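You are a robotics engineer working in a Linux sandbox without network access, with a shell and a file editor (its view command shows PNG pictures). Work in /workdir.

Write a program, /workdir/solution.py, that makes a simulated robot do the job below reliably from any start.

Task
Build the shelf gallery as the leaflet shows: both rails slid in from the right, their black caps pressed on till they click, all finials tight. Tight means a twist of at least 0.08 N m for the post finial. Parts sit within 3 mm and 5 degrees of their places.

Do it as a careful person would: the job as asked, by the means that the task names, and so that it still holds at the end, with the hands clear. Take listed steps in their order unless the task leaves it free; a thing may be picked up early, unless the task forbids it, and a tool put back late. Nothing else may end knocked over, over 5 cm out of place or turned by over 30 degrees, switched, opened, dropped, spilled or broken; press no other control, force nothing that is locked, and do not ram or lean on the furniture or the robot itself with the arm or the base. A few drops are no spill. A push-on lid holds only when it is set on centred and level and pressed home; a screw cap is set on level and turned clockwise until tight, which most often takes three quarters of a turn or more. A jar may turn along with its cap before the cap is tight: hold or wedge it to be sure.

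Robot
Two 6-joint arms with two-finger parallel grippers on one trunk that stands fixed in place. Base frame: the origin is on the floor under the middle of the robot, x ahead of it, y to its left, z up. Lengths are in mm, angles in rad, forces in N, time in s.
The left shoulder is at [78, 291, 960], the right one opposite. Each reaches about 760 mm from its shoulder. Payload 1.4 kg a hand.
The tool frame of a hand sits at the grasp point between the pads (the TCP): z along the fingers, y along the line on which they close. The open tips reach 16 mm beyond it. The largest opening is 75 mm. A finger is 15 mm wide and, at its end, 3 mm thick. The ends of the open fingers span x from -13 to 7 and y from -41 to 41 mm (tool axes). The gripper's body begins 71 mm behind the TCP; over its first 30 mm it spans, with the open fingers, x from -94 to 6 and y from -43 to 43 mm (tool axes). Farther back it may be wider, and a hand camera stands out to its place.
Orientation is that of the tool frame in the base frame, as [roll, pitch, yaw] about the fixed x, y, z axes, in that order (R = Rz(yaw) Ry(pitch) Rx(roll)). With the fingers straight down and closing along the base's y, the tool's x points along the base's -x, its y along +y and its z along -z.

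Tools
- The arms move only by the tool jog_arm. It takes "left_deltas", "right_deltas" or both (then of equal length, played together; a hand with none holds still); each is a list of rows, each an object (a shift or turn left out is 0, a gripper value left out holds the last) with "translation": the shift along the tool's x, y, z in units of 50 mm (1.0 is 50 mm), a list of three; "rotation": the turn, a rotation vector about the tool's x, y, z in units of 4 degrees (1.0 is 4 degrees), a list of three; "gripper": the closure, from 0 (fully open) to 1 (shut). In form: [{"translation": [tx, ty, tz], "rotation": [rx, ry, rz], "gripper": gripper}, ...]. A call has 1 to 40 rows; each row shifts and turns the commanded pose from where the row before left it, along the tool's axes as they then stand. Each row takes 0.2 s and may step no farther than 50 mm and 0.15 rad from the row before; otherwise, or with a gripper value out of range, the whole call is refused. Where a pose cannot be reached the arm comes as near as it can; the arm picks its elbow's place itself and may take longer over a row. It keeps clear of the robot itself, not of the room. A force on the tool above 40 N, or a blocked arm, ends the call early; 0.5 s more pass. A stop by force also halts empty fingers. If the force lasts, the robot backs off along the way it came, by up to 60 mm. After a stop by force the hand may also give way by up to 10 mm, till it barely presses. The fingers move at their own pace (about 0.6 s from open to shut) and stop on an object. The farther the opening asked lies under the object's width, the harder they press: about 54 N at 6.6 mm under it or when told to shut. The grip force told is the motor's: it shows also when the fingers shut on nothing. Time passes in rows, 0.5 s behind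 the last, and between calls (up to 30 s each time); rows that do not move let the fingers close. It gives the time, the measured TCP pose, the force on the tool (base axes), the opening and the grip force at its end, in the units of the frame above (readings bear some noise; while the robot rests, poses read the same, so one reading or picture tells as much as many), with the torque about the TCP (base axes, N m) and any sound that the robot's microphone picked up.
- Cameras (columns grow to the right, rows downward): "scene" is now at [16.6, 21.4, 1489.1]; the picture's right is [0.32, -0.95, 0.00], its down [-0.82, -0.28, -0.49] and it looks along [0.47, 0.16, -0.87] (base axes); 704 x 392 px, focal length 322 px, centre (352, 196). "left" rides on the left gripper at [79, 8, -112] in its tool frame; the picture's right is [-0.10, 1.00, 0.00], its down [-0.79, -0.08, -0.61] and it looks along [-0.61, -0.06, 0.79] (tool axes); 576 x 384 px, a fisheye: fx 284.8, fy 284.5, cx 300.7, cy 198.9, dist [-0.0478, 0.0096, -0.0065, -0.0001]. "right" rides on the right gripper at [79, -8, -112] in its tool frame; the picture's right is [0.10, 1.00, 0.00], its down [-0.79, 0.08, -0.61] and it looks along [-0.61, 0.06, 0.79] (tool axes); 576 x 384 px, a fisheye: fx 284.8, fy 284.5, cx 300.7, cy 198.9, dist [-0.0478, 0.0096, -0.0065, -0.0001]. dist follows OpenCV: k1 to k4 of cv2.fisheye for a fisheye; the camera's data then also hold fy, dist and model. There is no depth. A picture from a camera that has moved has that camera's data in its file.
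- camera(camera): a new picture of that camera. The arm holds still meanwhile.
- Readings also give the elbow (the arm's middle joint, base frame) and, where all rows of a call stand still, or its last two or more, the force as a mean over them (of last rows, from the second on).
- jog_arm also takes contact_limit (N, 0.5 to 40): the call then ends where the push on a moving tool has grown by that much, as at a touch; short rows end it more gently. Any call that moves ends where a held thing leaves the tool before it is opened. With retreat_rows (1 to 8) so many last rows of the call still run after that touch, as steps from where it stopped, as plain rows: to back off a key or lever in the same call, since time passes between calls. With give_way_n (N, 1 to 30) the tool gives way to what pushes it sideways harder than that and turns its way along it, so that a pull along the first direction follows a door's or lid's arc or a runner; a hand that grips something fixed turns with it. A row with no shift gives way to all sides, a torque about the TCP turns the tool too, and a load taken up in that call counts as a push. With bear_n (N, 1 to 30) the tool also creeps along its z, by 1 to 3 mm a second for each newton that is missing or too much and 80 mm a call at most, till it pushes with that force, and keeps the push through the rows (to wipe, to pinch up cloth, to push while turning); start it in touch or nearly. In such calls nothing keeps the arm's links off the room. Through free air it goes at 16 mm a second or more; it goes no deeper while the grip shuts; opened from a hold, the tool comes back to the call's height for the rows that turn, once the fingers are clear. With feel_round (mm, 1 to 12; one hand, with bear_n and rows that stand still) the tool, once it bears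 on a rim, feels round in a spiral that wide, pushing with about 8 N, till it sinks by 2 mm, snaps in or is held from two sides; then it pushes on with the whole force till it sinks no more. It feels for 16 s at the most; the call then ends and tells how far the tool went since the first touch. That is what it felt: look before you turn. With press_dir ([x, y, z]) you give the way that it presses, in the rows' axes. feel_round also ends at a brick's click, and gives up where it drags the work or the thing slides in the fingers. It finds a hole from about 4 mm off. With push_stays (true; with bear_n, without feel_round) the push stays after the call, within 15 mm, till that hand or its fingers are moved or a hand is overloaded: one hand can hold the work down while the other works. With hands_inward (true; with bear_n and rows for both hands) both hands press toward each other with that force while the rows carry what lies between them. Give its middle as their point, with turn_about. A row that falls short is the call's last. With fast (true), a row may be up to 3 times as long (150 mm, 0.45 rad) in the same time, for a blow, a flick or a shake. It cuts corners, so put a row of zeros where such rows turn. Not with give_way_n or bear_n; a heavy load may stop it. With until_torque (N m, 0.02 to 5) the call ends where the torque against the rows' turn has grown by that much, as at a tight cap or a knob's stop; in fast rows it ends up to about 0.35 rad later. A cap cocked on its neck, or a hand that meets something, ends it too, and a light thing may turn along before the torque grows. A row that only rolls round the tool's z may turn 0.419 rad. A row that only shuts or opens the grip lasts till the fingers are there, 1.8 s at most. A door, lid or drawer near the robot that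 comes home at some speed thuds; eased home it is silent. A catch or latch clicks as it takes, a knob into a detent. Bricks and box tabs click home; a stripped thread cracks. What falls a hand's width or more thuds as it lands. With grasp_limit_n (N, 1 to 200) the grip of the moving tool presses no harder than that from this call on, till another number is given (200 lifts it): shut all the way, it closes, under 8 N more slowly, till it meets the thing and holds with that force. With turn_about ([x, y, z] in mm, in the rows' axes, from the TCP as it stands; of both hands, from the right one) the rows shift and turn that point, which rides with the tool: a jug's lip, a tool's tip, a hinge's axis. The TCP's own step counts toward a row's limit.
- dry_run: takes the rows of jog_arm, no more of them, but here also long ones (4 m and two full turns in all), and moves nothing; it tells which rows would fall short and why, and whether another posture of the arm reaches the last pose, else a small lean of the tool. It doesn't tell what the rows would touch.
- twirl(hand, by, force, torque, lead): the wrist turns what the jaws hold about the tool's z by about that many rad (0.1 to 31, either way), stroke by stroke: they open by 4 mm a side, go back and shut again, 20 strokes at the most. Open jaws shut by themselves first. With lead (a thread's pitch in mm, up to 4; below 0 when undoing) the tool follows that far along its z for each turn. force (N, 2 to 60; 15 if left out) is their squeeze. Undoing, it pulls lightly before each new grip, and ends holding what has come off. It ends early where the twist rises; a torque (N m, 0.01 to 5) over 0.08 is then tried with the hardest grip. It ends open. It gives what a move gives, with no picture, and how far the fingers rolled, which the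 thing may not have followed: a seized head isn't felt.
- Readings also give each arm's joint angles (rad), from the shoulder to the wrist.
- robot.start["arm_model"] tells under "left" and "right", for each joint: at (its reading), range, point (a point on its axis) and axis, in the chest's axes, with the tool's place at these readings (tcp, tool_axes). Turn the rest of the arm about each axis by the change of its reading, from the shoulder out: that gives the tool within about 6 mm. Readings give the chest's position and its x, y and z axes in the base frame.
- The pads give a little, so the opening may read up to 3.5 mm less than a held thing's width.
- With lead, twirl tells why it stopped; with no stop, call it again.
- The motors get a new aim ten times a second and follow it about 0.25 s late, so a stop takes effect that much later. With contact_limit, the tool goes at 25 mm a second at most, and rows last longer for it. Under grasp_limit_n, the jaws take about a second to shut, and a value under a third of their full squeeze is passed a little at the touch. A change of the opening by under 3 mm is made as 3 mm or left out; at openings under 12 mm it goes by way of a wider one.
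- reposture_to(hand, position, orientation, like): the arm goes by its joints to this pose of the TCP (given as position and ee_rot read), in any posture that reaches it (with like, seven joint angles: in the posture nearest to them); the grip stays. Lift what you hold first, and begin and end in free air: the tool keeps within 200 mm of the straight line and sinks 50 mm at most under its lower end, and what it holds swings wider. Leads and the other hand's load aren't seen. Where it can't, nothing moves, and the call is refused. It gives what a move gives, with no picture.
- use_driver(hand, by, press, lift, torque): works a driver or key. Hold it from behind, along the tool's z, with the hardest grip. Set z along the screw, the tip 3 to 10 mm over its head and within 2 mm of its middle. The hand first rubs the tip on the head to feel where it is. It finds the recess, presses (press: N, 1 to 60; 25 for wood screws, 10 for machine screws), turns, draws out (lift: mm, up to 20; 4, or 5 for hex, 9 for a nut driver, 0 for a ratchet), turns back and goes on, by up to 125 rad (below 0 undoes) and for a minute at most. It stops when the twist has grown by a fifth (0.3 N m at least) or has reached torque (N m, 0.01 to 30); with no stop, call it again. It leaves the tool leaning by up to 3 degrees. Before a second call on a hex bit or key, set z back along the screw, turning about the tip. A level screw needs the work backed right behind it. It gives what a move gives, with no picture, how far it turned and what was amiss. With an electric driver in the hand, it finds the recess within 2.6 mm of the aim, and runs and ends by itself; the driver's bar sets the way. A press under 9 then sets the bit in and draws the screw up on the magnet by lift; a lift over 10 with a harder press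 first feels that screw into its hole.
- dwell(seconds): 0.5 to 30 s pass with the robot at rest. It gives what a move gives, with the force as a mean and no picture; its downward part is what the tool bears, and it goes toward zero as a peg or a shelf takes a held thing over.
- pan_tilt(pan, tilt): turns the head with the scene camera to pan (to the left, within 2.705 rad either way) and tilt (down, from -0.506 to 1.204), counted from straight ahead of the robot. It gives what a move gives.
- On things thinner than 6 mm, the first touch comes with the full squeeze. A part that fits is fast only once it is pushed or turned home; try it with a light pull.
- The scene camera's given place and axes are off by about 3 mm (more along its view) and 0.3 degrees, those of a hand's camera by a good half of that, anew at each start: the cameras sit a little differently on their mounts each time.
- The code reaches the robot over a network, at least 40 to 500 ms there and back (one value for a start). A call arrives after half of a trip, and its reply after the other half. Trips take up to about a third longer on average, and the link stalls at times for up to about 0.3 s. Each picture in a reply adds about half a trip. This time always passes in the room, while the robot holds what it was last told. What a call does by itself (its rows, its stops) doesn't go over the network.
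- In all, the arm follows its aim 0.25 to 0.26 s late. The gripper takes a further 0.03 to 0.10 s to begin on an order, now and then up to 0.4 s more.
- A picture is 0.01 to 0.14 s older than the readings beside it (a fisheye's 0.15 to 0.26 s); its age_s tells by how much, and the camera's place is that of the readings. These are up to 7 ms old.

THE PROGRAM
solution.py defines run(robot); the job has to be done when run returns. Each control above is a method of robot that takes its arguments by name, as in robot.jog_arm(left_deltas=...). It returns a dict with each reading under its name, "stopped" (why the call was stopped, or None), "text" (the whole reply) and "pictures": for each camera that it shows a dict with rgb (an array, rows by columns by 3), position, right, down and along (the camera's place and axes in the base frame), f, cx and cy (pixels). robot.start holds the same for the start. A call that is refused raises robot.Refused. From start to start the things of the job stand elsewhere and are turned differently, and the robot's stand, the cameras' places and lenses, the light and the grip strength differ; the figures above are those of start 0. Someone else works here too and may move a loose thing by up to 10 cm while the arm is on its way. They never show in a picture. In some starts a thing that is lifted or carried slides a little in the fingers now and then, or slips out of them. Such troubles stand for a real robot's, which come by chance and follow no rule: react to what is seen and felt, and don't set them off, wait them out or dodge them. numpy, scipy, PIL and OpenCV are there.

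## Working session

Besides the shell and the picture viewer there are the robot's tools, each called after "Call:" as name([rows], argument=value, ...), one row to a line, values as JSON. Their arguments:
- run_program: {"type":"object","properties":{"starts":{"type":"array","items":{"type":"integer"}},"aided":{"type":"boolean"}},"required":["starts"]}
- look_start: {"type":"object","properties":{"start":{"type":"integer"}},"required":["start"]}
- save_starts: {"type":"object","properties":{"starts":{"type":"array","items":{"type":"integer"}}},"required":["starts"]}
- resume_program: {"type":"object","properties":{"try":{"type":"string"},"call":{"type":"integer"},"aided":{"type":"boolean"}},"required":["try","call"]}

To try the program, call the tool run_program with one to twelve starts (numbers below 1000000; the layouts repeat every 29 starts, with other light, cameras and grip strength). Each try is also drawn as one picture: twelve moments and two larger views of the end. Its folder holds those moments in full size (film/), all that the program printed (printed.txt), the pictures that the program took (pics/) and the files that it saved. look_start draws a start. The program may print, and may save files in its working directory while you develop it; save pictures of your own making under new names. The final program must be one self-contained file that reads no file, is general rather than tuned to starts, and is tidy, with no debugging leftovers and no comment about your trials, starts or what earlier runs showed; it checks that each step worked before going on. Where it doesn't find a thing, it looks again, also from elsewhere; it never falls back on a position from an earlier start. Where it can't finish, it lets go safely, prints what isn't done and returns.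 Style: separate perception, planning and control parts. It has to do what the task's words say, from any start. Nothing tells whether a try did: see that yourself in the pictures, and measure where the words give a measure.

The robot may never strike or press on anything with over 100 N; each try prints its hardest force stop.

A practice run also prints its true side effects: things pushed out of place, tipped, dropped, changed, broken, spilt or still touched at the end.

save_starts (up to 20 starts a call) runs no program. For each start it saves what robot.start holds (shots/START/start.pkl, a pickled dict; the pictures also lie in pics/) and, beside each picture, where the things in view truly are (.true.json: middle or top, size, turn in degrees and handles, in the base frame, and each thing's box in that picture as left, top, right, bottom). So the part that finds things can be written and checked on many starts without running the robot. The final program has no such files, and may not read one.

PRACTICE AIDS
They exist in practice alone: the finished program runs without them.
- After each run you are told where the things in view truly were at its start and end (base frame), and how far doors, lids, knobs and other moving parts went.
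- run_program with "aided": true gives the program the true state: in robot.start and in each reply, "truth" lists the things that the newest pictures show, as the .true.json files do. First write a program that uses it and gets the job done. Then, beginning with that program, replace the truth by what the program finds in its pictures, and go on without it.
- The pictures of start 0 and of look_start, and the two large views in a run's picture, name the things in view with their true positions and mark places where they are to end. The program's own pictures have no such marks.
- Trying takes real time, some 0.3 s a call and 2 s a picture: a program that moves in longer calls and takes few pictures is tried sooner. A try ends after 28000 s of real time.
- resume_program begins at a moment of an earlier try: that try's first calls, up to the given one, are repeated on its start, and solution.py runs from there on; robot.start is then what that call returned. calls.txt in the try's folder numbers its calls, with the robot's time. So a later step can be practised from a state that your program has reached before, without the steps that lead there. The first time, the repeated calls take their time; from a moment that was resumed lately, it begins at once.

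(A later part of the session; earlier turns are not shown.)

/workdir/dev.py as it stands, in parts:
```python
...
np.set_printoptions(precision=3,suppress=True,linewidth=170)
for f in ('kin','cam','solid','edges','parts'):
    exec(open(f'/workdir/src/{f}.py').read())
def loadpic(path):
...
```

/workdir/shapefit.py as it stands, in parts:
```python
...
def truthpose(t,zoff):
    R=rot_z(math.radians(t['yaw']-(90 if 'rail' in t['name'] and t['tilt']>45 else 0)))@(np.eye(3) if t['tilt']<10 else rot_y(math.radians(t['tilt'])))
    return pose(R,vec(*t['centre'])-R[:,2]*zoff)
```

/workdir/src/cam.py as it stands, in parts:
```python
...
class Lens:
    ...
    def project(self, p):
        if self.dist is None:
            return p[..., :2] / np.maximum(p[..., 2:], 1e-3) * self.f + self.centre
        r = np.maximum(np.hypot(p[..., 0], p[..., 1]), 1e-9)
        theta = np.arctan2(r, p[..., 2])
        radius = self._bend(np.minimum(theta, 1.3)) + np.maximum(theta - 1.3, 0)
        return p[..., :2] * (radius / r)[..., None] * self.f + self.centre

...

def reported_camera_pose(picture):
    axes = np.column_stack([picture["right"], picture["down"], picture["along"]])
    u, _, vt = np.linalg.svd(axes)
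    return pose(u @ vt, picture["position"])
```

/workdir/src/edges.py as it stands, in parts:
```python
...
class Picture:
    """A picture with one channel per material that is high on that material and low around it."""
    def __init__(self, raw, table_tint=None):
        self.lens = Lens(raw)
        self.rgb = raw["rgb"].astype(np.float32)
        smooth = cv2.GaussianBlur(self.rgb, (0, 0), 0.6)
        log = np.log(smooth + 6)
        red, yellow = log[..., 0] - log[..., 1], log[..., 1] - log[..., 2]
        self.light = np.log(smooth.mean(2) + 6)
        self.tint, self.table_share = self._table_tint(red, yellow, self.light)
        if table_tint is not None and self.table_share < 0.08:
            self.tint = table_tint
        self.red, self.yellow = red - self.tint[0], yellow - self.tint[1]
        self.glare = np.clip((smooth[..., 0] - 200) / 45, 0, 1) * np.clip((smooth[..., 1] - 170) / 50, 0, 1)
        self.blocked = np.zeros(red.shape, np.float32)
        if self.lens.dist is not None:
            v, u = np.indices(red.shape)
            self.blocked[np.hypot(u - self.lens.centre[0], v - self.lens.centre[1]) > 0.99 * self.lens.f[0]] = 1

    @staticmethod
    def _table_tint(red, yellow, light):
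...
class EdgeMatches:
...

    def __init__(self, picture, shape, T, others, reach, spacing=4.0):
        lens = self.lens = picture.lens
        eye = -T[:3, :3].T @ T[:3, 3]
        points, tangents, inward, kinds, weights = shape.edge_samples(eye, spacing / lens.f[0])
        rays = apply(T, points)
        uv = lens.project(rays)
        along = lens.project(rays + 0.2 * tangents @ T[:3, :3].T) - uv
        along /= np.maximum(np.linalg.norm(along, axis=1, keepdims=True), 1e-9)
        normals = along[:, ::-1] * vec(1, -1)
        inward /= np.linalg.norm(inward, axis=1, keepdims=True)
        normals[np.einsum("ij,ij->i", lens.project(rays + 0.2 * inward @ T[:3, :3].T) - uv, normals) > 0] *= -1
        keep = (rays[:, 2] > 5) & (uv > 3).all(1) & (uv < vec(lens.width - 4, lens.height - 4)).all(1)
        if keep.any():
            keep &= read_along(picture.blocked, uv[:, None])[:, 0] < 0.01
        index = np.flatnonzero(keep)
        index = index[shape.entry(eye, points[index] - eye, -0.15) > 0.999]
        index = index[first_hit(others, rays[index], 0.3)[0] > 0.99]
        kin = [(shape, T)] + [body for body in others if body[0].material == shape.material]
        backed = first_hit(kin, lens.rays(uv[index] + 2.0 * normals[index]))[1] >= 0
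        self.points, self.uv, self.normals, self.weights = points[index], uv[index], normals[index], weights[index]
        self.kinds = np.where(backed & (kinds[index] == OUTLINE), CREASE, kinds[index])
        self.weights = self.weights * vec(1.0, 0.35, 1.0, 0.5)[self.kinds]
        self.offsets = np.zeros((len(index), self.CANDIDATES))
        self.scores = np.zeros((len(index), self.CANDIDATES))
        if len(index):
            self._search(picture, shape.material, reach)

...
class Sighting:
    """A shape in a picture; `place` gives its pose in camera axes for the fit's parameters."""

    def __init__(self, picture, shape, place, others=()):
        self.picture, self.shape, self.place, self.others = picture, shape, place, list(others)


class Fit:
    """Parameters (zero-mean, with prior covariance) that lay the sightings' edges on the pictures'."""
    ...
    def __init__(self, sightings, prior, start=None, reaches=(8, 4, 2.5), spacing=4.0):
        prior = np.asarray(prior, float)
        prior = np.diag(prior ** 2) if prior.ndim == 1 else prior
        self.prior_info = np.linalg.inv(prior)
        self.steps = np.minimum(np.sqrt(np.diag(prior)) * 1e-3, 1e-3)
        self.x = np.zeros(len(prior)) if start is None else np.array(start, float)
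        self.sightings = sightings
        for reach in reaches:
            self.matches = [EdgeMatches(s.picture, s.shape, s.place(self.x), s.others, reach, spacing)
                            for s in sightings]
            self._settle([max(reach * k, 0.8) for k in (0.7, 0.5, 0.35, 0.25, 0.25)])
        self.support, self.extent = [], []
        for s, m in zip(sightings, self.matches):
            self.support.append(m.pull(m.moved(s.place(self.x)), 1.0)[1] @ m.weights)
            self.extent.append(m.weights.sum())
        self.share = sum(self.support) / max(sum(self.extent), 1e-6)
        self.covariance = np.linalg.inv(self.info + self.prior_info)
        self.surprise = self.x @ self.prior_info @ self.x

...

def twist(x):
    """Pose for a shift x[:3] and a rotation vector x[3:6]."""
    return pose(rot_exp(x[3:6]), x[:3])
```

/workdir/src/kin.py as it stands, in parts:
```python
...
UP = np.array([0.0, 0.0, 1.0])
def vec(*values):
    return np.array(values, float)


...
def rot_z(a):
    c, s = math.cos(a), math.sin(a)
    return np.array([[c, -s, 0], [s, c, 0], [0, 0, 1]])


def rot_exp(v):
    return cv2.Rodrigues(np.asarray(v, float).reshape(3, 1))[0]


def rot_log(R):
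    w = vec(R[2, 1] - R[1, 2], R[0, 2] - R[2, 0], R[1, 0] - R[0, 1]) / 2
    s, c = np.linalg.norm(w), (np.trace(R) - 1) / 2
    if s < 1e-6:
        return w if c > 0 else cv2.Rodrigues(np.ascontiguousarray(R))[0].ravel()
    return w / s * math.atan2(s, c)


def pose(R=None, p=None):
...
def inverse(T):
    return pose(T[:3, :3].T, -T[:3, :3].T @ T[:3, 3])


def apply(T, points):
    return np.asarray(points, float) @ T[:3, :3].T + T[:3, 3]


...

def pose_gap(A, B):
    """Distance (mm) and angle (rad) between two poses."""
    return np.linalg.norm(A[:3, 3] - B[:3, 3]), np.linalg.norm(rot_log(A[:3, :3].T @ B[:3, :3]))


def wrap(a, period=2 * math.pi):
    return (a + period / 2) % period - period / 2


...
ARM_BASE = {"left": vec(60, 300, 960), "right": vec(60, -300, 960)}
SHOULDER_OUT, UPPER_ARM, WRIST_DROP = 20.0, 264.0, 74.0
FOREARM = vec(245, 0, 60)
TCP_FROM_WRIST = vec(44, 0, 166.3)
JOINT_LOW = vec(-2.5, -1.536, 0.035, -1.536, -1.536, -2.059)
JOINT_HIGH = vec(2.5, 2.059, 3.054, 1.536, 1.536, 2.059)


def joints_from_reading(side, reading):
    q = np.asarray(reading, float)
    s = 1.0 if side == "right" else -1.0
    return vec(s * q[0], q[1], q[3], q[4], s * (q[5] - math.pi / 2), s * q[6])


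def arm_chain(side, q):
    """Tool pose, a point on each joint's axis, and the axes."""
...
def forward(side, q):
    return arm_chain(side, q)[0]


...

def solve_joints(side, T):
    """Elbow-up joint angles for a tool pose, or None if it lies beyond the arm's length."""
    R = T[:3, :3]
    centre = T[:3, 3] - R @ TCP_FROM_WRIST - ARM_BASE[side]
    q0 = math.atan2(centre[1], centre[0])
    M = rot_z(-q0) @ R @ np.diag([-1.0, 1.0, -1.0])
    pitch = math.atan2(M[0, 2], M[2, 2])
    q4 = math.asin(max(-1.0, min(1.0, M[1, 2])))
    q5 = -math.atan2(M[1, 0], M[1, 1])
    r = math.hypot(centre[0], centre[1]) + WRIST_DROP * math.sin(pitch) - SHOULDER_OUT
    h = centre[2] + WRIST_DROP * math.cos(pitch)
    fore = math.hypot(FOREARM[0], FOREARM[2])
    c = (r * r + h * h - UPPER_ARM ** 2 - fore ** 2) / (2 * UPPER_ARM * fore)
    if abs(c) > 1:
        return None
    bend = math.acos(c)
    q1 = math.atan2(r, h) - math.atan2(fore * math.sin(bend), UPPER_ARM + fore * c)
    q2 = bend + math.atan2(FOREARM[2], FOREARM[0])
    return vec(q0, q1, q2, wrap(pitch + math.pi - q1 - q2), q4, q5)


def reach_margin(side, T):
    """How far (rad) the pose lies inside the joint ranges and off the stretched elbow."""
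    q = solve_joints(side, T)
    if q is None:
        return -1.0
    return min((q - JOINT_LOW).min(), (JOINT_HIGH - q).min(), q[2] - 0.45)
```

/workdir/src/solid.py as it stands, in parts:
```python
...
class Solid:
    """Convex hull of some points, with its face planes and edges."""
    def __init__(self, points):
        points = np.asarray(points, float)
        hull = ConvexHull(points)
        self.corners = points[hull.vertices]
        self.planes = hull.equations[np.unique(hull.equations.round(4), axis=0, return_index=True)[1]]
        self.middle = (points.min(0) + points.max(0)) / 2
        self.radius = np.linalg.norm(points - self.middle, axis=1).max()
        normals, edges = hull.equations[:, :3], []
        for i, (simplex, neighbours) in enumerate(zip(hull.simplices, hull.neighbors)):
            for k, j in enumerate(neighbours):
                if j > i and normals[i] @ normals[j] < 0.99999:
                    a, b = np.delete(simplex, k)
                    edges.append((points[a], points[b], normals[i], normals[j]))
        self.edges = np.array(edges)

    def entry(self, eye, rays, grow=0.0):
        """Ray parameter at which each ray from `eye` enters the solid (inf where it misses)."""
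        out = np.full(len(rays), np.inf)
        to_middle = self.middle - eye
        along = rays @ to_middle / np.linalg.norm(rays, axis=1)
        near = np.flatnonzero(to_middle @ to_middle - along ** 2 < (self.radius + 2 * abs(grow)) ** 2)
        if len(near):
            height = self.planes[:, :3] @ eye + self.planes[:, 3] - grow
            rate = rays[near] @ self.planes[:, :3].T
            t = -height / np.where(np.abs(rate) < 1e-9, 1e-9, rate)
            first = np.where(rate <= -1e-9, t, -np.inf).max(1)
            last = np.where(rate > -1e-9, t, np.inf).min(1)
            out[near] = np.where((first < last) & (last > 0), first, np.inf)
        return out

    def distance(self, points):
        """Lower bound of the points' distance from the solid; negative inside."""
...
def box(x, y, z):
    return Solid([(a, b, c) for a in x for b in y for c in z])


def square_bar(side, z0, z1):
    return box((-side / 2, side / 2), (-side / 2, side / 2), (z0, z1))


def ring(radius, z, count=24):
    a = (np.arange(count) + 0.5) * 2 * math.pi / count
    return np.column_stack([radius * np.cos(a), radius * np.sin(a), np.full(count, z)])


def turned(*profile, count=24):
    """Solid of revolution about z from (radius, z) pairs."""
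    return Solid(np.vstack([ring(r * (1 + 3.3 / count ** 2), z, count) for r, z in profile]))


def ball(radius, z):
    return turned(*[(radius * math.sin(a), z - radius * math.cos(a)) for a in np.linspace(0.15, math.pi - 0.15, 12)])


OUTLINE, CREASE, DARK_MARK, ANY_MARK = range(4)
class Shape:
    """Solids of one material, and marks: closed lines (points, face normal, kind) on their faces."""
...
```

```bash
cd /workdir && cat t11.py; python t11.py | cut -c1-150 | head -90
```

```text
from dev import *
from scipy.spatial.transform import Rotation as Rot
np.set_printoptions(precision=2)
log=pickle.load(open(sorted(glob.glob('runs/*/log.pkl'))[-1],'rb'))
s='right';q0=None
for e in log:
    r=e['r'];M=pose(Rot.from_euler('xyz', r[s+'_ee_rot']).as_matrix(), r[s+'_position'])
    q=joints_from_reading(s,r[s+'_joint angles']); qc=solve_joints(s,e['T'])
    if q0 is None: q0=qc
    if e['tag'] in('all','dwell'): print(e['tag'],np.degrees(qc-q0)[0].round(2),np.degrees(q-q0),np.degrees(solve_joints(s,M)-q0))
    elif e['tag']: print(e['tag'],e['T'][2,3],(M[:3,3]-vec(*e['T'][:2,3],0)).round(1),np.degrees(q-qc).round(1),r[s+'_wrist_force'],r[s+'_torque'])
all 0.0 [-0.01 -0.23  0.02  0.19  0.28 -0.22] [ 0.02 -0.17 -0.01  0.27  0.26 -0.17]
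all 0.15 [-0.01 -0.23  0.25  0.02 -0.07 -0.22] [ 0.02 -0.23  0.16  0.01 -0.02 -0.11]
all 0.3 [0.16 0.06 0.42 0.19 0.33 0.18] [0.19 0.04 0.46 0.22 0.35 0.17]
all 0.45 [0.16 0.29 0.42 0.42 0.05 0.18] [0.16 0.27 0.43 0.44 0.1  0.18]
all 0.6 [0.5  0.29 0.65 0.3  0.33 0.41] [0.47 0.32 0.58 0.4  0.37 0.35]
all 0.75 [0.56 0.46 0.65 0.82 0.56 0.41] [0.6  0.48 0.64 0.79 0.54 0.35]
all 0.9 [0.56 0.57 1.22 0.48 0.74 0.93] [0.63 0.59 1.25 0.51 0.79 0.9 ]
all 1.05 [0.9  0.69 1.22 0.71 0.74 0.99] [0.86 0.6  1.26 0.73 0.71 0.95]
all 1.2 [0.9  0.75 1.22 0.88 0.74 0.99] [0.92 0.77 1.22 0.88 0.75 1.  ]
all 1.05 [0.9  0.86 0.94 1.28 0.74 0.99] [0.9  0.94 0.8  1.42 0.79 1.03]
all 0.9 [0.79 0.98 0.77 0.88 0.68 0.99] [0.77 0.98 0.78 0.84 0.66 0.97]
all 0.75 [0.56 0.86 0.65 0.88 0.74 0.93] [0.6  0.86 0.64 0.87 0.67 0.88]
all 0.6 [0.56 0.86 0.42 0.82 0.74 0.93] [0.61 0.9  0.37 0.8  0.74 0.84]
all 0.45 [0.56 0.75 0.25 0.82 0.56 0.58] [0.53 0.79 0.27 0.75 0.45 0.45]
all 0.3 [0.27 0.69 0.14 0.48 0.28 0.41] [0.34 0.69 0.1  0.5  0.35 0.45]
all 0.15 [0.1  0.46 0.14 0.19 0.05 0.41] [0.11 0.52 0.05 0.23 0.05 0.42]
all 0.0 [-0.01  0.35 -0.44  0.42 -0.07  0.3 ] [-0.04  0.33 -0.43  0.4  -0.05  0.29]
all -0.15 [-0.13  0.35 -0.44  0.42 -0.24 -0.22] [-0.09  0.32 -0.36  0.35 -0.27 -0.23]
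all -0.3 [-0.24 -0.06 -0.38 -0.33 -0.24 -0.28] [-0.26  0.06 -0.36 -0.24 -0.3  -0.35]
all -0.45 [-0.41 -0.11 -0.44 -0.5  -0.52 -0.39] [-0.41 -0.25 -0.22 -0.69 -0.55 -0.36]
dwell -0.45 [-0.41 -0.11 -0.44 -0.5  -0.52 -0.39] [-0.4  -0.15 -0.36 -0.54 -0.48 -0.36]
dwell -0.45 [-0.41 -0.11 -0.44 -0.5  -0.52 -0.39] [-0.4  -0.15 -0.38 -0.52 -0.48 -0.36]
dwell -0.45 [-0.41 -0.11 -0.38 -0.5  -0.52 -0.39] [-0.41 -0.15 -0.38 -0.52 -0.48 -0.37]
t0 760.0 [  1.3  -0.7 762.1] [-0.2 -0.2 -0.2  0.  -0.1  0.1] [-0.6, -0.2, 0.8] [0.01, 0.03, 0.0]
press 757.0 [  1.2  -0.1 759.5] [-0.1 -0.2 -0.2  0.3 -0.1  0.1] [0.0, -0.3, 0.7] [-0.01, 0.01, 0.0]
press 754.0 [  0.9  -0.2 756.4] [-0.1 -0.3 -0.1  0.2 -0.1  0.1] [-0.3, 0.4, 0.3] [0.0, 0.02, -0.02]
press 751.0 [  0.9  -0.1 753.1] [-0.1 -0.4  0.   0.1 -0.1  0.1] [0.2, -0.3, 1.1] [0.0, 0.01, 0.01]
press 748.0 [  0.4  -0.4 750. ] [-0.1 -0.2 -0.1  0.2 -0.1  0.1] [-0.3, -0.3, -0.1] [-0.03, 0.06, 0.01]
press 745.0 [  0.1  -0.1 746.6] [-0.1 -0.2 -0.1  0.4 -0.1  0.1] [-0.7, 1.1, 1.1] [-0.01, 0.02, 0.01]
press 742.0 [  1.   -0.1 745.4] [-0.1 -0.5 -0.2  0.3 -0.1  0.1] [0.0, 0.3, 2.1] [-0.01, -0.02, 0.0]
press 739.0 [  1.2  -0.1 745. ] [-0.1 -0.8 -0.2  0.7 -0.1  0.1] [-0.5, 0.1, 3.7] [0.0, -0.04, -0.03]
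press 736.0 [  1.5  -0.6 744.6] [-0.1 -1.2 -0.3  1.2 -0.1  0.1] [-1.2, 0.0, 4.1] [0.0, -0.03, -0.02]
press 733.0 [  1.5  -0.7 744.5] [-0.1 -1.6 -0.3  1.6 -0.1  0.1] [-0.8, 0.3, 6.2] [-0.03, -0.03, -0.05]
press 730.0 [  1.6  -0.5 744.2] [-0.1 -1.9 -0.4  2.1 -0.1  0.1] [-1.7, 0.5, 6.6] [0.0, -0.06, 0.03]
press 727.0 [  1.4  -0.2 743.9] [-0.1 -2.2 -0.5  2.5 -0.1  0.1] [-1.8, 1.0, 8.4] [0.02, -0.08, 0.03]
back 730.0 [  1.5  -0.1 744.2] [-0.1 -1.8 -0.5  2.1 -0.1  0.1] [-0.4, 0.4, 6.6] [-0.01, -0.03, 0.0]
back 736.0 [  1.6  -0.5 744.9] [-0.1 -1.  -0.4  1.4 -0.1  0.1] [1.3, 0.7, 4.0] [-0.02, -0.06, -0.01]
back 742.0 [  1.3  -0.4 745.6] [-0.1 -0.4 -0.4  0.6 -0.1  0.1] [0.9, 0.1, 1.5] [0.0, -0.03, -0.01]
back 748.0 [  0.1   1.  746.7] [ 0.1  0.3 -0.3  0.2 -0.2  0.1] [-0.1, -0.3, -1.0] [-0.04, -0.03, 0.04]
back 754.0 [ -0.3   0.4 752.5] [ 0.1  0.3 -0.1  0.  -0.2  0.1] [1.4, 0.6, -1.4] [-0.02, -0.03, -0.03]
back 760.0 [ -1.2  -0.2 757.6] [-0.2  0.4  0.1 -0.1 -0.1  0.1] [-0.6, 0.5, -0.9] [-0.01, 0.01, 0.01]
limit 720.0 [  0.4   0.  746.9] [-0.1 -3.5 -0.7  4.4 -0.1  0.1] [0.3, -0.8, 0.6] [-0.02, 0.0, 0.0]
still 760.0 [  0.3  -0.1 746.5] [-0.1  1.8  0.1 -1.8 -0.1  0.1] [0.8, 0.2, -0.6] [-0.01, -0.01, 0.0]
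up30 760.0 [ -2.2   1.2 772.2] [ 0.1 -1.4 -0.4  2.3 -0.1  0.1] [0.5, 0.3, -1.0] [0.02, -0.02, 0.01]
t0 760.0 [  3.7  -2.  767.7] [-0.1 -0.3 -0.8  0.3  0.1 -0.2] [1.8, -0.7, -0.3] [-0.01, 0.06, 0.0]
press 757.0 [  2.9  -2.5 764.1] [-0.2 -0.2 -0.8  0.6 -0.  -0.2] [-1.9, -0.6, 0.1] [0.06, -0.01, 0.01]
press 754.0 [  3.4  -3.  762.6] [-0.2 -0.5 -0.6  0.4 -0.  -0.2] [-0.3, -0.2, -0.1] [0.02, 0.03, -0.04]
press 751.0 [  2.5  -2.9 757.7] [-0.2 -0.3 -0.8  0.6 -0.  -0.2] [-1.5, 0.1, 0.8] [0.0, 0.01, 0.0]
press 748.0 [  4.   -2.8 757.7] [-0.2 -0.6 -0.8  0.4 -0.  -0.2] [0.8, -0.2, 0.4] [-0.01, 0.01, -0.02]
press 745.0 [  3.9  -2.8 753.7] [-0.2 -0.5 -0.7  0.4 -0.  -0.2] [-4.7, 0.6, 1.0] [-0.01, -0.06, 0.02]
press 742.0 [  4.6  -2.3 753.2] [-0.1 -0.6 -1.   0.7  0.1 -0.2] [-3.9, 0.5, 1.7] [-0.04, 0.01, 0.01]
press 739.0 [  4.9  -2.4 753.2] [-0.2 -1.  -1.   0.9 -0.  -0.2] [-1.9, 1.0, 2.8] [-0.04, 0.02, 0.0]
press 736.0 [  5.1  -2.6 753. ] [-0.2 -1.3 -1.   1.2 -0.  -0.2] [-2.4, 0.6, 4.8] [-0.04, 0.03, -0.01]
press 733.0 [  4.8  -2.4 752.7] [-0.2 -1.6 -0.8  1.4 -0.  -0.2] [-5.4, 0.0, 4.4] [-0.05, 0.04, 0.02]
press 730.0 [  5.   -2.6 752.6] [-0.2 -2.  -0.8  1.8 -0.  -0.2] [-4.0, -0.2, 5.1] [0.03, 0.09, -0.01]
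press 727.0 [  6.   -2.9 752.3] [-0.2 -2.1 -1.1  2.1 -0.  -0.2] [-4.3, 0.8, 4.8] [-0.07, 0.06, -0.01]
back 730.0 [  6.1  -2.5 753.1] [-0.1 -1.9 -1.2  1.8 -0.  -0.2] [-2.9, -0.2, 3.4] [-0.01, 0.01, 0.01]
back 736.0 [  6.1  -3.  753.3] [-0.2 -1.1 -1.3  1.2 -0.  -0.2] [-1.1, 0.5, 4.0] [-0.01, 0.05, 0.01]
back 742.0 [  6.2  -2.9 753.7] [-0.2 -0.5 -1.1  0.4 -0.  -0.2] [0.0, -0.2, 0.2] [0.03, 0.0, 0.04]
back 748.0 [  5.3  -2.4 753.9] [-0.1  0.1 -0.9 -0.2 -0.  -0.2] [-1.0, 0.8, 1.7] [-0.02, -0.03, -0.01]
back 754.0 [  3.   -2.5 754.9] [-0.2  0.4 -0.9 -0.1 -0.  -0.2] [1.7, -0.1, -0.4] [0.02, 0.0, -0.03]
back 760.0 [  1.1  -2.2 758.7] [-0.2  0.6 -0.9  0.3 -0.  -0.2] [-0.8, -0.4, -0.5] [-0.01, 0.0, 0.01]
limit 720.0 [  4.5  -4.2 754.6] [-0.3 -3.6 -0.3  3.  -0.  -0.2] [0.5, 0.5, 0.1] [0.03, 0.01, -0.01]
still 760.0 [  4.5  -4.2 754.5] [-0.3  1.3 -0.8 -1.5 -0.  -0.2] [0.6, 0.3, 0.3] [0.0, 0.05, 0.01]
up30 760.0 [-16.5  -3.8 773. ] [-0.4 -6.7 10.6 -4.4 -0.  -0.2] [3.4, 0.1, -0.3] [0.0, -0.03, -0.02]
```

```bash
cd /workdir && python t10.py 2>&1 | grep -A1 "off+tool+base+sag " | cut -c1-330
```

```text
2 left off+tool+base+sag rms [0.89 0.81 0.68 0.13 0.25 0.13]
       {'off': [0.72, -0.2, 0.26, 2.74, 0.69, -0.83], 'tool': [-3.03, 0.16, -0.54, -0.1, 0.02, -0.95], 'base': [12.81, -0.16, 0.02, 0.14, -0.02, -0.68], 'sag': [0.04, 0.08, 0.24, 0.06, 0.78]}
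--
2 right off+tool+base+sag rms [0.84 0.96 1.11 0.11 0.16 0.16]
       {'off': [0.16, -1.58, 3.31, -1.67, -0.07, 0.19], 'tool': [2.24, 0.55, -1.29, -0.0, -0.04, -0.23], 'base': [-0.43, -0.38, 0.07, -0.04, -0.04, -0.3], 'sag': [0.11, -0.43, 0.76, 0.17, 0.74]}
--
8 left off+tool+base+sag rms [0.58 0.64 0.56 0.16 0.15 0.15]
       {'off': [-0.36, -0.83, 0.16, -3.46, 0.76, 3.65], 'tool': [-1.55, 1.41, 0.76, 0.0, 0.08, 2.43], 'base': [-11.93, 0.14, 0.11, 0.01, -0.01, 0.59], 'sag': [0.08, -0.02, 0.44, 0.46, 0.78]}
--
8 right off+tool+base+sag rms [0.85 0.85 0.84 0.13 0.14 0.13]
       {'off': [-0.04, -0.51, 2.6, -0.91, -0.47, -1.79], 'tool': [-0.02, -1.19, 0.44, 0.1, -0.12, -0.85], 'base': [-0.08, -0.04, 0.07, -0.2, -0.64, -0.42], 'sag': [0.08, -0.49, 0.93, 0.3, 0.5]}
```

```bash
cd /workdir && python - <<'EOF'
s=open('src/kin.py').read()
i=s.index('def solve_joints')
s=s[:i]+'''def solve_joints(side, T):
    """Elbow-up joint angles for tool poses (..., 4, 4); NaN where one lies beyond the arm's length."""
    R = T[..., :3, :3]
    centre = T[..., :3, 3] - R @ TCP_FROM_WRIST - ARM_BASE[side]
    q0 = np.arctan2(centre[..., 1], centre[..., 0])
    c, s = np.cos(q0)[..., None], np.sin(q0)[..., None]
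    ahead, across = c * R[..., 0, :] + s * R[..., 1, :], c * R[..., 1, :] - s * R[..., 0, :]
    pitch = np.arctan2(-ahead[..., 2], -R[..., 2, 2])
    q4 = -np.arcsin(np.clip(across[..., 2], -1, 1))
    q5 = np.arctan2(across[..., 0], across[..., 1])
    r = np.hypot(centre[..., 0], centre[..., 1]) + WRIST_DROP * np.sin(pitch) - SHOULDER_OUT
    h = centre[..., 2] + WRIST_DROP * np.cos(pitch)
    fore = math.hypot(FOREARM[0], FOREARM[2])
    cos_bend = (r * r + h * h - UPPER_ARM ** 2 - fore ** 2) / (2 * UPPER_ARM * fore)
    bend = np.arccos(np.where(np.abs(cos_bend) <= 1, cos_bend, np.nan))
    q1 = np.arctan2(r, h) - np.arctan2(fore * np.sin(bend), UPPER_ARM + fore * cos_bend)
    q2 = bend + math.atan2(FOREARM[2], FOREARM[0])
    return np.stack([q0, q1, q2, wrap(pitch + math.pi - q1 - q2), q4, q5], -1)


def joint_margin(q):
    """How far (rad) joint angles lie inside their ranges and off the stretched elbow; -1 for NaN."""
    margin = np.minimum(np.minimum(q - JOINT_LOW, JOINT_HIGH - q).min(-1), (q[..., 2] - STRETCHED_ELBOW) / 2)
    return np.nan_to_num(margin, nan=-1.0)


def gravity_load(side, q):
    """Torque (N m) that the arm's own weight puts on each joint."""
    T, points, axes = arm_chain(side, q)
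    centres = np.array([(points[1] + points[2]) / 2, (points[2] + points[3]) / 2, 0.3 * points[3] + 0.7 * points[4],
                        apply(T, vec(-44, 0, -150)), apply(T, vec(-30, 0, -80))])
    weights = vec(1.3, 0.9, 0.4, 0.4, 0.7) * 9.81e-3
    levers = np.array([weights[max(j - 1, 0):] @ (centres[max(j - 1, 0):] - points[j]) for j in range(6)])
    return levers[:, 0] * axes[:, 1] - levers[:, 1] * axes[:, 0]
'''
s=s.replace("JOINT_HIGH = vec(2.5, 2.059, 3.054, 1.536, 1.536, 2.059)\n","JOINT_HIGH = vec(2.5, 2.059, 3.054, 1.536, 1.536, 2.059)\nSTRETCHED_ELBOW = 0.35\n")
s=s.replace('''def joints_from_reading(side, reading):
    q = np.asarray(reading, float)
    s = 1.0 if side == "right" else -1.0
    return vec(s * q[0], q[1], q[3], q[4], s * (q[5] - math.pi / 2), s * q[6])


''','')
s=s.replace('''def pose_gap(A, B):''','''def twist(x):
    """Pose for a shift x[:3] and a rotation vector x[3:6]."""
    return pose(rot_exp(x[3:6]), x[:3])


def untwist(T):
    return np.concatenate([T[:3, 3], rot_log(T[:3, :3])])


def pose_gap(A, B):''')
open('src/kin.py','w').write(s)
s=open('src/edges.py').read()
s=s[:s.index('\n\ndef twist')]
open('src/edges.py','w').write(s)
s=open('src/cam.py').read()
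open('dev.py','a').write(s[s.index('def reported_camera_pose'):]+'''
def joints_from_reading(side, reading):
    q = np.asarray(reading, float)
    s = 1.0 if side == "right" else -1.0
    return vec(s * q[0], q[1], q[3], q[4], s * (q[5] - math.pi / 2), s * q[6])
''')
s=s[:s.index('\n\ndef reported_camera_pose')]
open('src/cam.py','w').write(s)
EOF
cat > src/parts.py <<'EOF'


# ----------------------------------------------------------------------------
# Perception: the kit's parts and the gripper, in their own frames (mm)
# ----------------------------------------------------------------------------
TABLE_Z = 730.0
BOARD_TOP = 24.0
SOCKETS = np.array([(x, -45.0, BOARD_TOP) for x in (-160.0, -80.0, 0.0, 80.0, 160.0)])
TENON, POST_WIDTH, POST_TOP, STUD_TOP = 16.0, 17.0, 88.0, 96.0
POST_HOLES = (38.0, 71.0)
RAIL_LENGTH, RAIL_HEAD = 363.0, 7.5
CAP_LENGTH = 24.0


def socket_mark(centre, side=12.6):
    return centre + vec((-1, -1, 0), (1, -1, 0), (1, 1, 0), (-1, 1, 0)) * side / 2, UP, DARK_MARK


def hole_mark(sign, height):
    return ring(6.8, 0, 16)[:, [2, 0, 1]] + vec(sign * POST_WIDTH / 2, 0, height), vec(sign, 0, 0), ANY_MARK


def slab(material, length, width, height, marks=()):
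    return Shape(material, [box((-length / 2, length / 2), (-width / 2, width / 2), (0, height))], marks)


# The board's x runs towards the leaflet's right. Posts and finials have z from their foot up, with a post's
# holes along x; a rail has z from its head to its tip, a cap from its mouth to its closed end.
BOARD_SHAPE = slab("board", 400, 140, BOARD_TOP, [socket_mark(s) for s in SOCKETS])
POST_SHAPE = Shape("brass", [square_bar(12, 0, TENON), square_bar(24, TENON, 19.5),
                             square_bar(POST_WIDTH, 19.5, POST_TOP), turned((3, POST_TOP), (3, STUD_TOP), count=12)],
                   [hole_mark(s, h) for s in (1, -1) for h in POST_HOLES])
FINIAL_SHAPE = Shape("brass", [turned((10.2, 0), (10.2, 13.2)), ball(9.2, 22.6)], [(ring(4.1, 0, 12), -UP, ANY_MARK)])
RAIL_SHAPE = Shape("brass", [turned((7.8, 0), (7.8, RAIL_HEAD)),
                             turned((3.9, RAIL_HEAD), (3.9, RAIL_LENGTH - 4), (2, RAIL_LENGTH), count=16)])
CAP_SHAPE = Shape("black", [turned((7.6, 0), (7.6, 19.5), (4.7, CAP_LENGTH))])


def finger_shape(sign):
    def level(z, front, back, thickness):
        return [(x, y * sign, z) for x in (front, back) for y in (0, thickness)]
    tip, knee, heel = level(14.5, 6.5, -4.4, 3), level(-11, 6.6, -24.4, 7.2), level(-50, 6.8, -44, 23.1)
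    return Shape("black", [Solid(tip + knee), Solid(knee + heel)])


FINGERS = {s: finger_shape(s) for s in (1, -1)}
FINGER_ROOTS = {s: Shape("black", [box((-60, 8), (0, 25 * s), (-66, -48))]) for s in (1, -1)}
SLIDES = {s: Shape("black", [box((-60, 8), (-36 * s, 25 * s), (-70, -62))]) for s in (1, -1)}
PALM = Shape("black", [box((-85, -18), (-50, 50), (-125, -68))])
CAMERA_MOUNT = {side: pose(rot_z(s * 0.0975) @ vec((0, -0.7907, -0.6122), (1, 0, 0), (0, -0.6122, 0.7907)),
                           vec(79.0, s * 7.7, -113.1)) for side, s in (("left", 1), ("right", -1))}


def finger_bodies(gap):
    """The fingers as (shape, pose in tool axes) at an opening."""
    return [(FINGERS[s], pose(p=vec(0, s * gap / 2, 0))) for s in (1, -1)]


def hand_bodies(side, gap):
    """What its own camera sees of the gripper behind the fingers."""
    at = {s: pose(p=vec(0, s * gap / 2, 0)) for s in (1, -1)}
    near = 1 if side == "left" else -1
    return [(FINGER_ROOTS[1], at[1]), (FINGER_ROOTS[-1], at[-1]), (SLIDES[near], at[near]), (PALM, np.eye(4))]


def silhouette(lens, bodies, grow=0):
    """Mask of the (shape, pose in camera axes) bodies, widened by `grow` pixels."""
    mask = np.zeros((lens.height, lens.width), np.uint8)
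    for shape, T in bodies:
        for solid in shape.solids:
            points = apply(T, solid.outline)
            for piece in np.array_split(points, solid.pieces):
                piece = piece[piece[:, 2] > 5]
                if len(piece) > 2:
                    uv = np.clip(lens.project(piece), -2000, 2000)
                    cv2.fillConvexPoly(mask, cv2.convexHull(np.round(uv * 16).astype(np.int32)), 1, shift=4)
    if grow:
        mask = cv2.dilate(mask, cv2.getStructuringElement(cv2.MORPH_ELLIPSE, (2 * grow + 1, 2 * grow + 1)))
    return mask
EOF
python - <<'EOF'
s=open('/workdir/src/solid.py').read()
s=s.replace('''        self.edges = np.array(edges)
''','''        self.edges = np.array(edges)
        self.slices = self._slices(points)

    def _slices(self, points):
        """Corners of short pieces of the solid, each of which a fisheye shows as nearly convex."""
        axis = np.ptp(points, axis=0).argmax()
        a, b = self.edges[:, 0], self.edges[:, 1]
        cuts = np.linspace(points[:, axis].min(), points[:, axis].max(), int(np.ptp(points[:, axis]) / 45) + 2)
        slices = []
        for low, high in zip(cuts, cuts[1:]):
            inside = (np.maximum(a, b)[:, axis] >= low) & (np.minimum(a, b)[:, axis] <= high)
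            run = (b - a)[inside]
            t0, t1 = (np.clip((c - a[inside, axis]) / (run[:, axis] + 1e-9), 0, 1) for c in (low, high))
            steps = np.linspace(0, 1, 4 if len(a) < 40 else 2)[:, None]
            t = np.where(np.abs(run[:, axis]) < 1e-6, steps, t0 + steps * (t1 - t0))
            slices.append(np.unique((a[inside] + t[..., None] * run).reshape(-1, 3).round(3), axis=0))
        return slices
''')
open('/workdir/src/solid.py','w').write(s)
s=open('/workdir/src/parts.py').read()
s=s.replace('''            points = apply(T, solid.outline)
            for piece in np.array_split(points, solid.pieces):
                piece = piece[piece[:, 2] > 5]
''','''            for piece in solid.slices:
                piece = apply(T, piece)
                piece = piece[piece[:, 2] > 5]
''')
open('/workdir/src/parts.py','w').write(s)
EOF
cat > src/calib.py <<'EOF'


# ----------------------------------------------------------------------------
# Perception: where an arm truly is, and the views of its camera
# ----------------------------------------------------------------------------
class ArmModel:
    """Maps the joint angles that the motors read to the true poses of tool and camera.

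    Its parameters are the joints' offsets, their sag under load, and small misplacements of base and tool."""

    MEAN = np.concatenate([np.zeros(6), np.radians([0, 0.08, -0.2, 0.6, 0.25, 0.7]), np.zeros(12)])
    SPREAD = np.concatenate([np.radians([1, 1.2, 2.5, 3, 1, 3]), np.radians([0.01, 0.05, 0.3, 0.3, 0.2, 0.3]),
                             [10, 5, 3, 0.003, 0.003, 0.003], [1.5, 1.2, 1.2, 0.002, 0.002, 0.002]])

    def __init__(self, side):
        self.side = side
        self.mount = CAMERA_MOUNT[side]
        self.calibrated = False
        self.set(self.MEAN)

    def set(self, x):
        self.x = x.copy()
        self.offsets, self.sag = self.x[:6], self.x[6:12]
        at_base = pose(p=ARM_BASE[self.side])
        self.base, self.tip = at_base @ twist(x[12:18]) @ inverse(at_base), twist(x[18:24])

    def tool(self, q, load=None):
        load = gravity_load(self.side, q) if load is None else load
        return self.base @ forward(self.side, q + self.offsets + self.sag * load) @ self.tip

    def rough_joints(self, T):
        """Readings for true tool poses (..., 4, 4), leaving out the sag."""
        return solve_joints(self.side, inverse(self.base) @ T @ inverse(self.tip)) - self.offsets

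    def joints(self, T):
        q = self.rough_joints(T)
        return q if np.isnan(q).any() else q - self.sag * gravity_load(self.side, q)


class View:
    """A picture of a hand camera, with the arm's state at that moment."""

    def __init__(self, raw, model, q, gap, table_tint=None):
        self.picture = Picture(raw, table_tint)
        self.lens, self.model, self.q, self.gap = self.picture.lens, model, q, gap
        self.load = gravity_load(model.side, q)
        self.update()

    def update(self):
        """Takes over the arm model's present state."""
        self.tool = self.model.tool(self.q, self.load)
        self.camera = self.tool @ self.model.mount
        self.from_base, self.from_tool = inverse(self.camera), inverse(self.model.mount)
        self.hand_mask = self.picture.rim | self.mask_of(hand_bodies(self.model.side, self.gap), self.from_tool, 8)
        fingers = self.mask_of(finger_bodies(self.gap), self.from_tool, 3 if self.model.calibrated else 8)
        self.picture.blocked = (self.hand_mask | fingers).astype(np.float32)

    def mask_of(self, bodies, to_camera, grow):
        return silhouette(self.lens, [(shape, to_camera @ T) for shape, T in bodies], grow)


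def fit_mount(model, views):
    """Finds the camera's place on the gripper from the outlines of the fingers."""
    nominal, sightings = CAMERA_MOUNT[model.side], []
    for view in views:
        view.picture.blocked = view.hand_mask.astype(np.float32)
        sightings += [Sighting(view.picture, shape, lambda x, T=T: inverse(nominal @ twist(x)) @ T, creases=False)
                      for shape, T in finger_bodies(view.gap)]
    fit = Fit(sightings, [1.2, 1.2, 2.2, 0.001, 0.001, 0.001], reaches=(10, 6, 4, 2.5))
    if fit.share > 0.4:
        model.mount = nominal @ twist(fit.x)
    for view in views:
        view.update()


def sight_board(view, board_pose, reaches=(30, 20, 10, 5, 3, 2.5)):
    """Fit of the camera's pose to the board in one view; its parameters turn and shift the camera."""
    place = Sighting(view.picture, BOARD_SHAPE, lambda x: inverse(view.camera @ twist(x)) @ board_pose)
    fit = Fit([place], [15, 15, 15, 0.08, 0.08, 0.08], reaches=reaches)
    fit.camera_on_board = inverse(board_pose) @ view.camera @ twist(fit.x)
    return fit


def calibrate(board_pose, sighted):
    """Adjusts the arm models and the board's place on the table to (view, board fit) pairs.

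    Returns the board's pose and each pair's misfit in standard deviations."""
    models = list({view.model.side: view.model for view, _ in sighted}.values())
    unmodelled = np.diag(vec(0.7, 0.7, 0.7, 0.0025, 0.0025, 0.0025) ** 2)
    whiten = [np.linalg.inv(np.linalg.cholesky(fit.covariance + unmodelled)) for _, fit in sighted]
    mean = np.concatenate([np.zeros(3)] + [m.MEAN for m in models])
    spread = np.concatenate([[50, 50, 0.2]] + [m.SPREAD for m in models])

    def board_at(z):
        x = z * spread
        return board_pose @ pose(rot_z(x[2]), vec(x[0], x[1], 0))

    def misfits(z):
        for model, x in zip(models, np.split((mean + z * spread)[3:], len(models))):
            model.set(x)
        board = board_at(z)
        cameras = [view.model.tool(view.q, view.load) @ view.model.mount for view, _ in sighted]
        return np.array([W @ untwist(inverse(board @ fit.camera_on_board) @ camera)
                         for W, camera, (_, fit) in zip(whiten, cameras, sighted)])

    z = (np.concatenate([np.zeros(3)] + [m.x for m in models]) - mean) / spread
    for _ in range(4):
        now = misfits(z)
        slope = np.stack([(misfits(z + 1e-3 * e) - now) / 1e-3 for e in np.eye(len(z))], -1)
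        weight = 1 / np.sqrt(1 + (now ** 2).mean(1) / 4)
        A, b = (slope * weight[:, None, None]).reshape(-1, len(z)), (now * weight[:, None]).ravel()
        z = z - np.linalg.solve(A.T @ A + np.eye(len(z)), A.T @ b + z)
    return board_at(z), np.sqrt((misfits(z) ** 2).mean(1))
EOF
python - <<'EOF'
s=open('/workdir/src/edges.py').read()
s=s.replace('''        self.blocked = np.zeros(red.shape, np.float32)
        if self.lens.dist is not None:
            v, u = np.indices(red.shape)
            self.blocked[np.hypot(u - self.lens.centre[0], v - self.lens.centre[1]) > 0.99 * self.lens.f[0]] = 1
''','''        v, u = np.indices(red.shape)
        self.rim = (np.hypot(u - self.lens.centre[0], v - self.lens.centre[1]) > 0.99 * self.lens.f[0]).astype(np.uint8)
        self.blocked = self.rim.astype(np.float32)
''')
s=s.replace("def __init__(self, picture, shape, T, others, reach, spacing=4.0):","def __init__(self, picture, shape, T, others, reach, spacing=4.0, creases=True):")
s=s.replace("self.weights = self.weights * vec(1.0, 0.35, 1.0, 0.5)[self.kinds]","self.weights = self.weights * vec(1.0, 0.35 * creases, 1.0, 0.5)[self.kinds]")
s=s.replace('''    def __init__(self, picture, shape, place, others=()):
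        self.picture, self.shape, self.place, self.others = picture, shape, place, list(others)''','''    def __init__(self, picture, shape, place, others=(), creases=True):
        self.picture, self.shape, self.place, self.others, self.creases = picture, shape, place, list(others), creases''')
s=s.replace("s.others, reach, spacing)","s.others, reach, spacing, s.creases)")
open('/workdir/src/edges.py','w').write(s)
s=open('/workdir/dev.py').read()
s=s.replace("for f in ('kin','cam','solid','edges','parts'):\n    exec(open(f'/workdir/src/{f}.py').read())","ORDER=open('/workdir/src/ORDER').read().split()\nfor f in ORDER:\n    exec(compile(open(f'/workdir/src/{f}.py').read(),f'/workdir/src/{f}.py','exec'))")
open('/workdir/dev.py','w').write(s)
EOF
echo "kin cam solid edges parts calib" > src/ORDER
cat > t15.py <<'EOF'
from shapefit import *
import time
from scipy.spatial.transform import Rotation as Rot
for run in (2,8):
    D=pickle.load(open(f'runs/007_start{run}/cal.pkl','rb'))
    B=truthpose([t for t in D['truth'] if 'board' in t['name']][0],12)
    M={s:ArmModel(s) for s in ('left','right')}; V=[]
    for e in D['log']:
        if e['tag']!='rand': continue
        s=e['side']; r=e['r']; T=pose(Rot.from_euler('xyz', r[s+'_ee_rot']).as_matrix(), r[s+'_position'])
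        q=solve_joints(s,T); assert np.abs(q-joints_from_reading(s,r[s+'_joint angles'])).max()<0.02
        V.append(View(e['p'],M[s],q,r[s+'_finger_gap']))
    for s in M:
        t=time.time(); W=[v for v in V if v.model.side==s]
        for k in range(3):
            fit_mount(M[s],W[k*4:k*4+4]); print(s,len(W),untwist(inverse(CAMERA_MOUNT[s])@M[s].mount),[v.gap for v in W[k*4:k*4+4]])
    for v in V: v.update()
    S=[(v,sight_board(v,B)) for v in V]
    L=[a for a in S if a[0].model.side=='left'];R=[a for a in S if a[0].model.side=='right']
    t=time.time(); B2,mis=calibrate(B,L[:8]+R[:8]); print(time.time()-t,untwist(inverse(B)@B2),mis)
    for G in (L,R):
        E=np.array([untwist(inverse(B2@f.camera_on_board@inverse(v.model.mount))@v.model.tool(v.q)) for v,f in G[8:]])
        print(len(E),np.sqrt((E**2).mean(0))*vec(1,1,1,57,57,57))
EOF
python t15.py
```

```text
left 40 [ 0.992  1.592  1.241 -0.     0.     0.   ] [74.9, 74.9, 74.9, 74.9]
left 40 [ 0.975  1.593  1.153 -0.     0.     0.   ] [74.9, 74.9, 74.9, 74.9]
left 40 [ 0.996  1.621  1.155 -0.     0.     0.   ] [74.9, 74.9, 74.9, 74.9]
right 40 [ 1.105 -1.819 -2.28  -0.     0.    -0.   ] [74.9, 74.9, 74.9, 74.9]
right 40 [ 1.077 -1.875 -2.066 -0.     0.    -0.   ] [74.9, 74.9, 74.9, 74.9]
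right 40 [ 1.083 -1.869 -2.109 -0.     0.    -0.   ] [74.9, 74.9, 74.9, 74.9]
0.16829228401184082 [-2.135 -7.065  0.     0.     0.     0.01 ] [0.69  0.927 0.256 0.483 0.34  0.367 0.45  0.55  0.419 0.7   0.628 0.475 0.941 0.497 0.718 0.73 ]
32 [1.334 0.977 0.785 0.183 0.322 0.157]
32 [0.859 0.981 1.336 0.188 0.218 0.191]
left 40 [-0.581 -0.422  1.485 -0.    -0.    -0.   ] [75.0, 75.0, 75.0, 75.0]
left 40 [-0.589 -0.435  1.503 -0.    -0.    -0.   ] [75.0, 75.0, 75.0, 75.0]
left 40 [-0.601 -0.395  1.371 -0.    -0.    -0.   ] [75.0, 75.0, 75.0, 75.0]
right 40 [-0.474 -1.027 -0.277 -0.     0.     0.   ] [75.0, 75.0, 75.0, 75.0]
right 40 [-0.497 -1.068 -0.142 -0.     0.     0.   ] [75.0, 75.0, 75.0, 75.0]
right 40 [-0.452 -1.054 -0.246 -0.     0.     0.   ] [75.0, 75.0, 75.0, 75.0]
0.19382524490356445 [ 1.004  9.34   0.     0.     0.    -0.001] [0.697 0.571 0.505 0.4   0.561 0.349 0.569 0.343 1.183 0.663 0.647 1.016 0.876 0.241 0.71  0.595]
32 [0.768 0.822 0.601 0.198 0.18  0.175]
32 [1.085 0.881 0.98  0.161 0.185 0.19 ]
```

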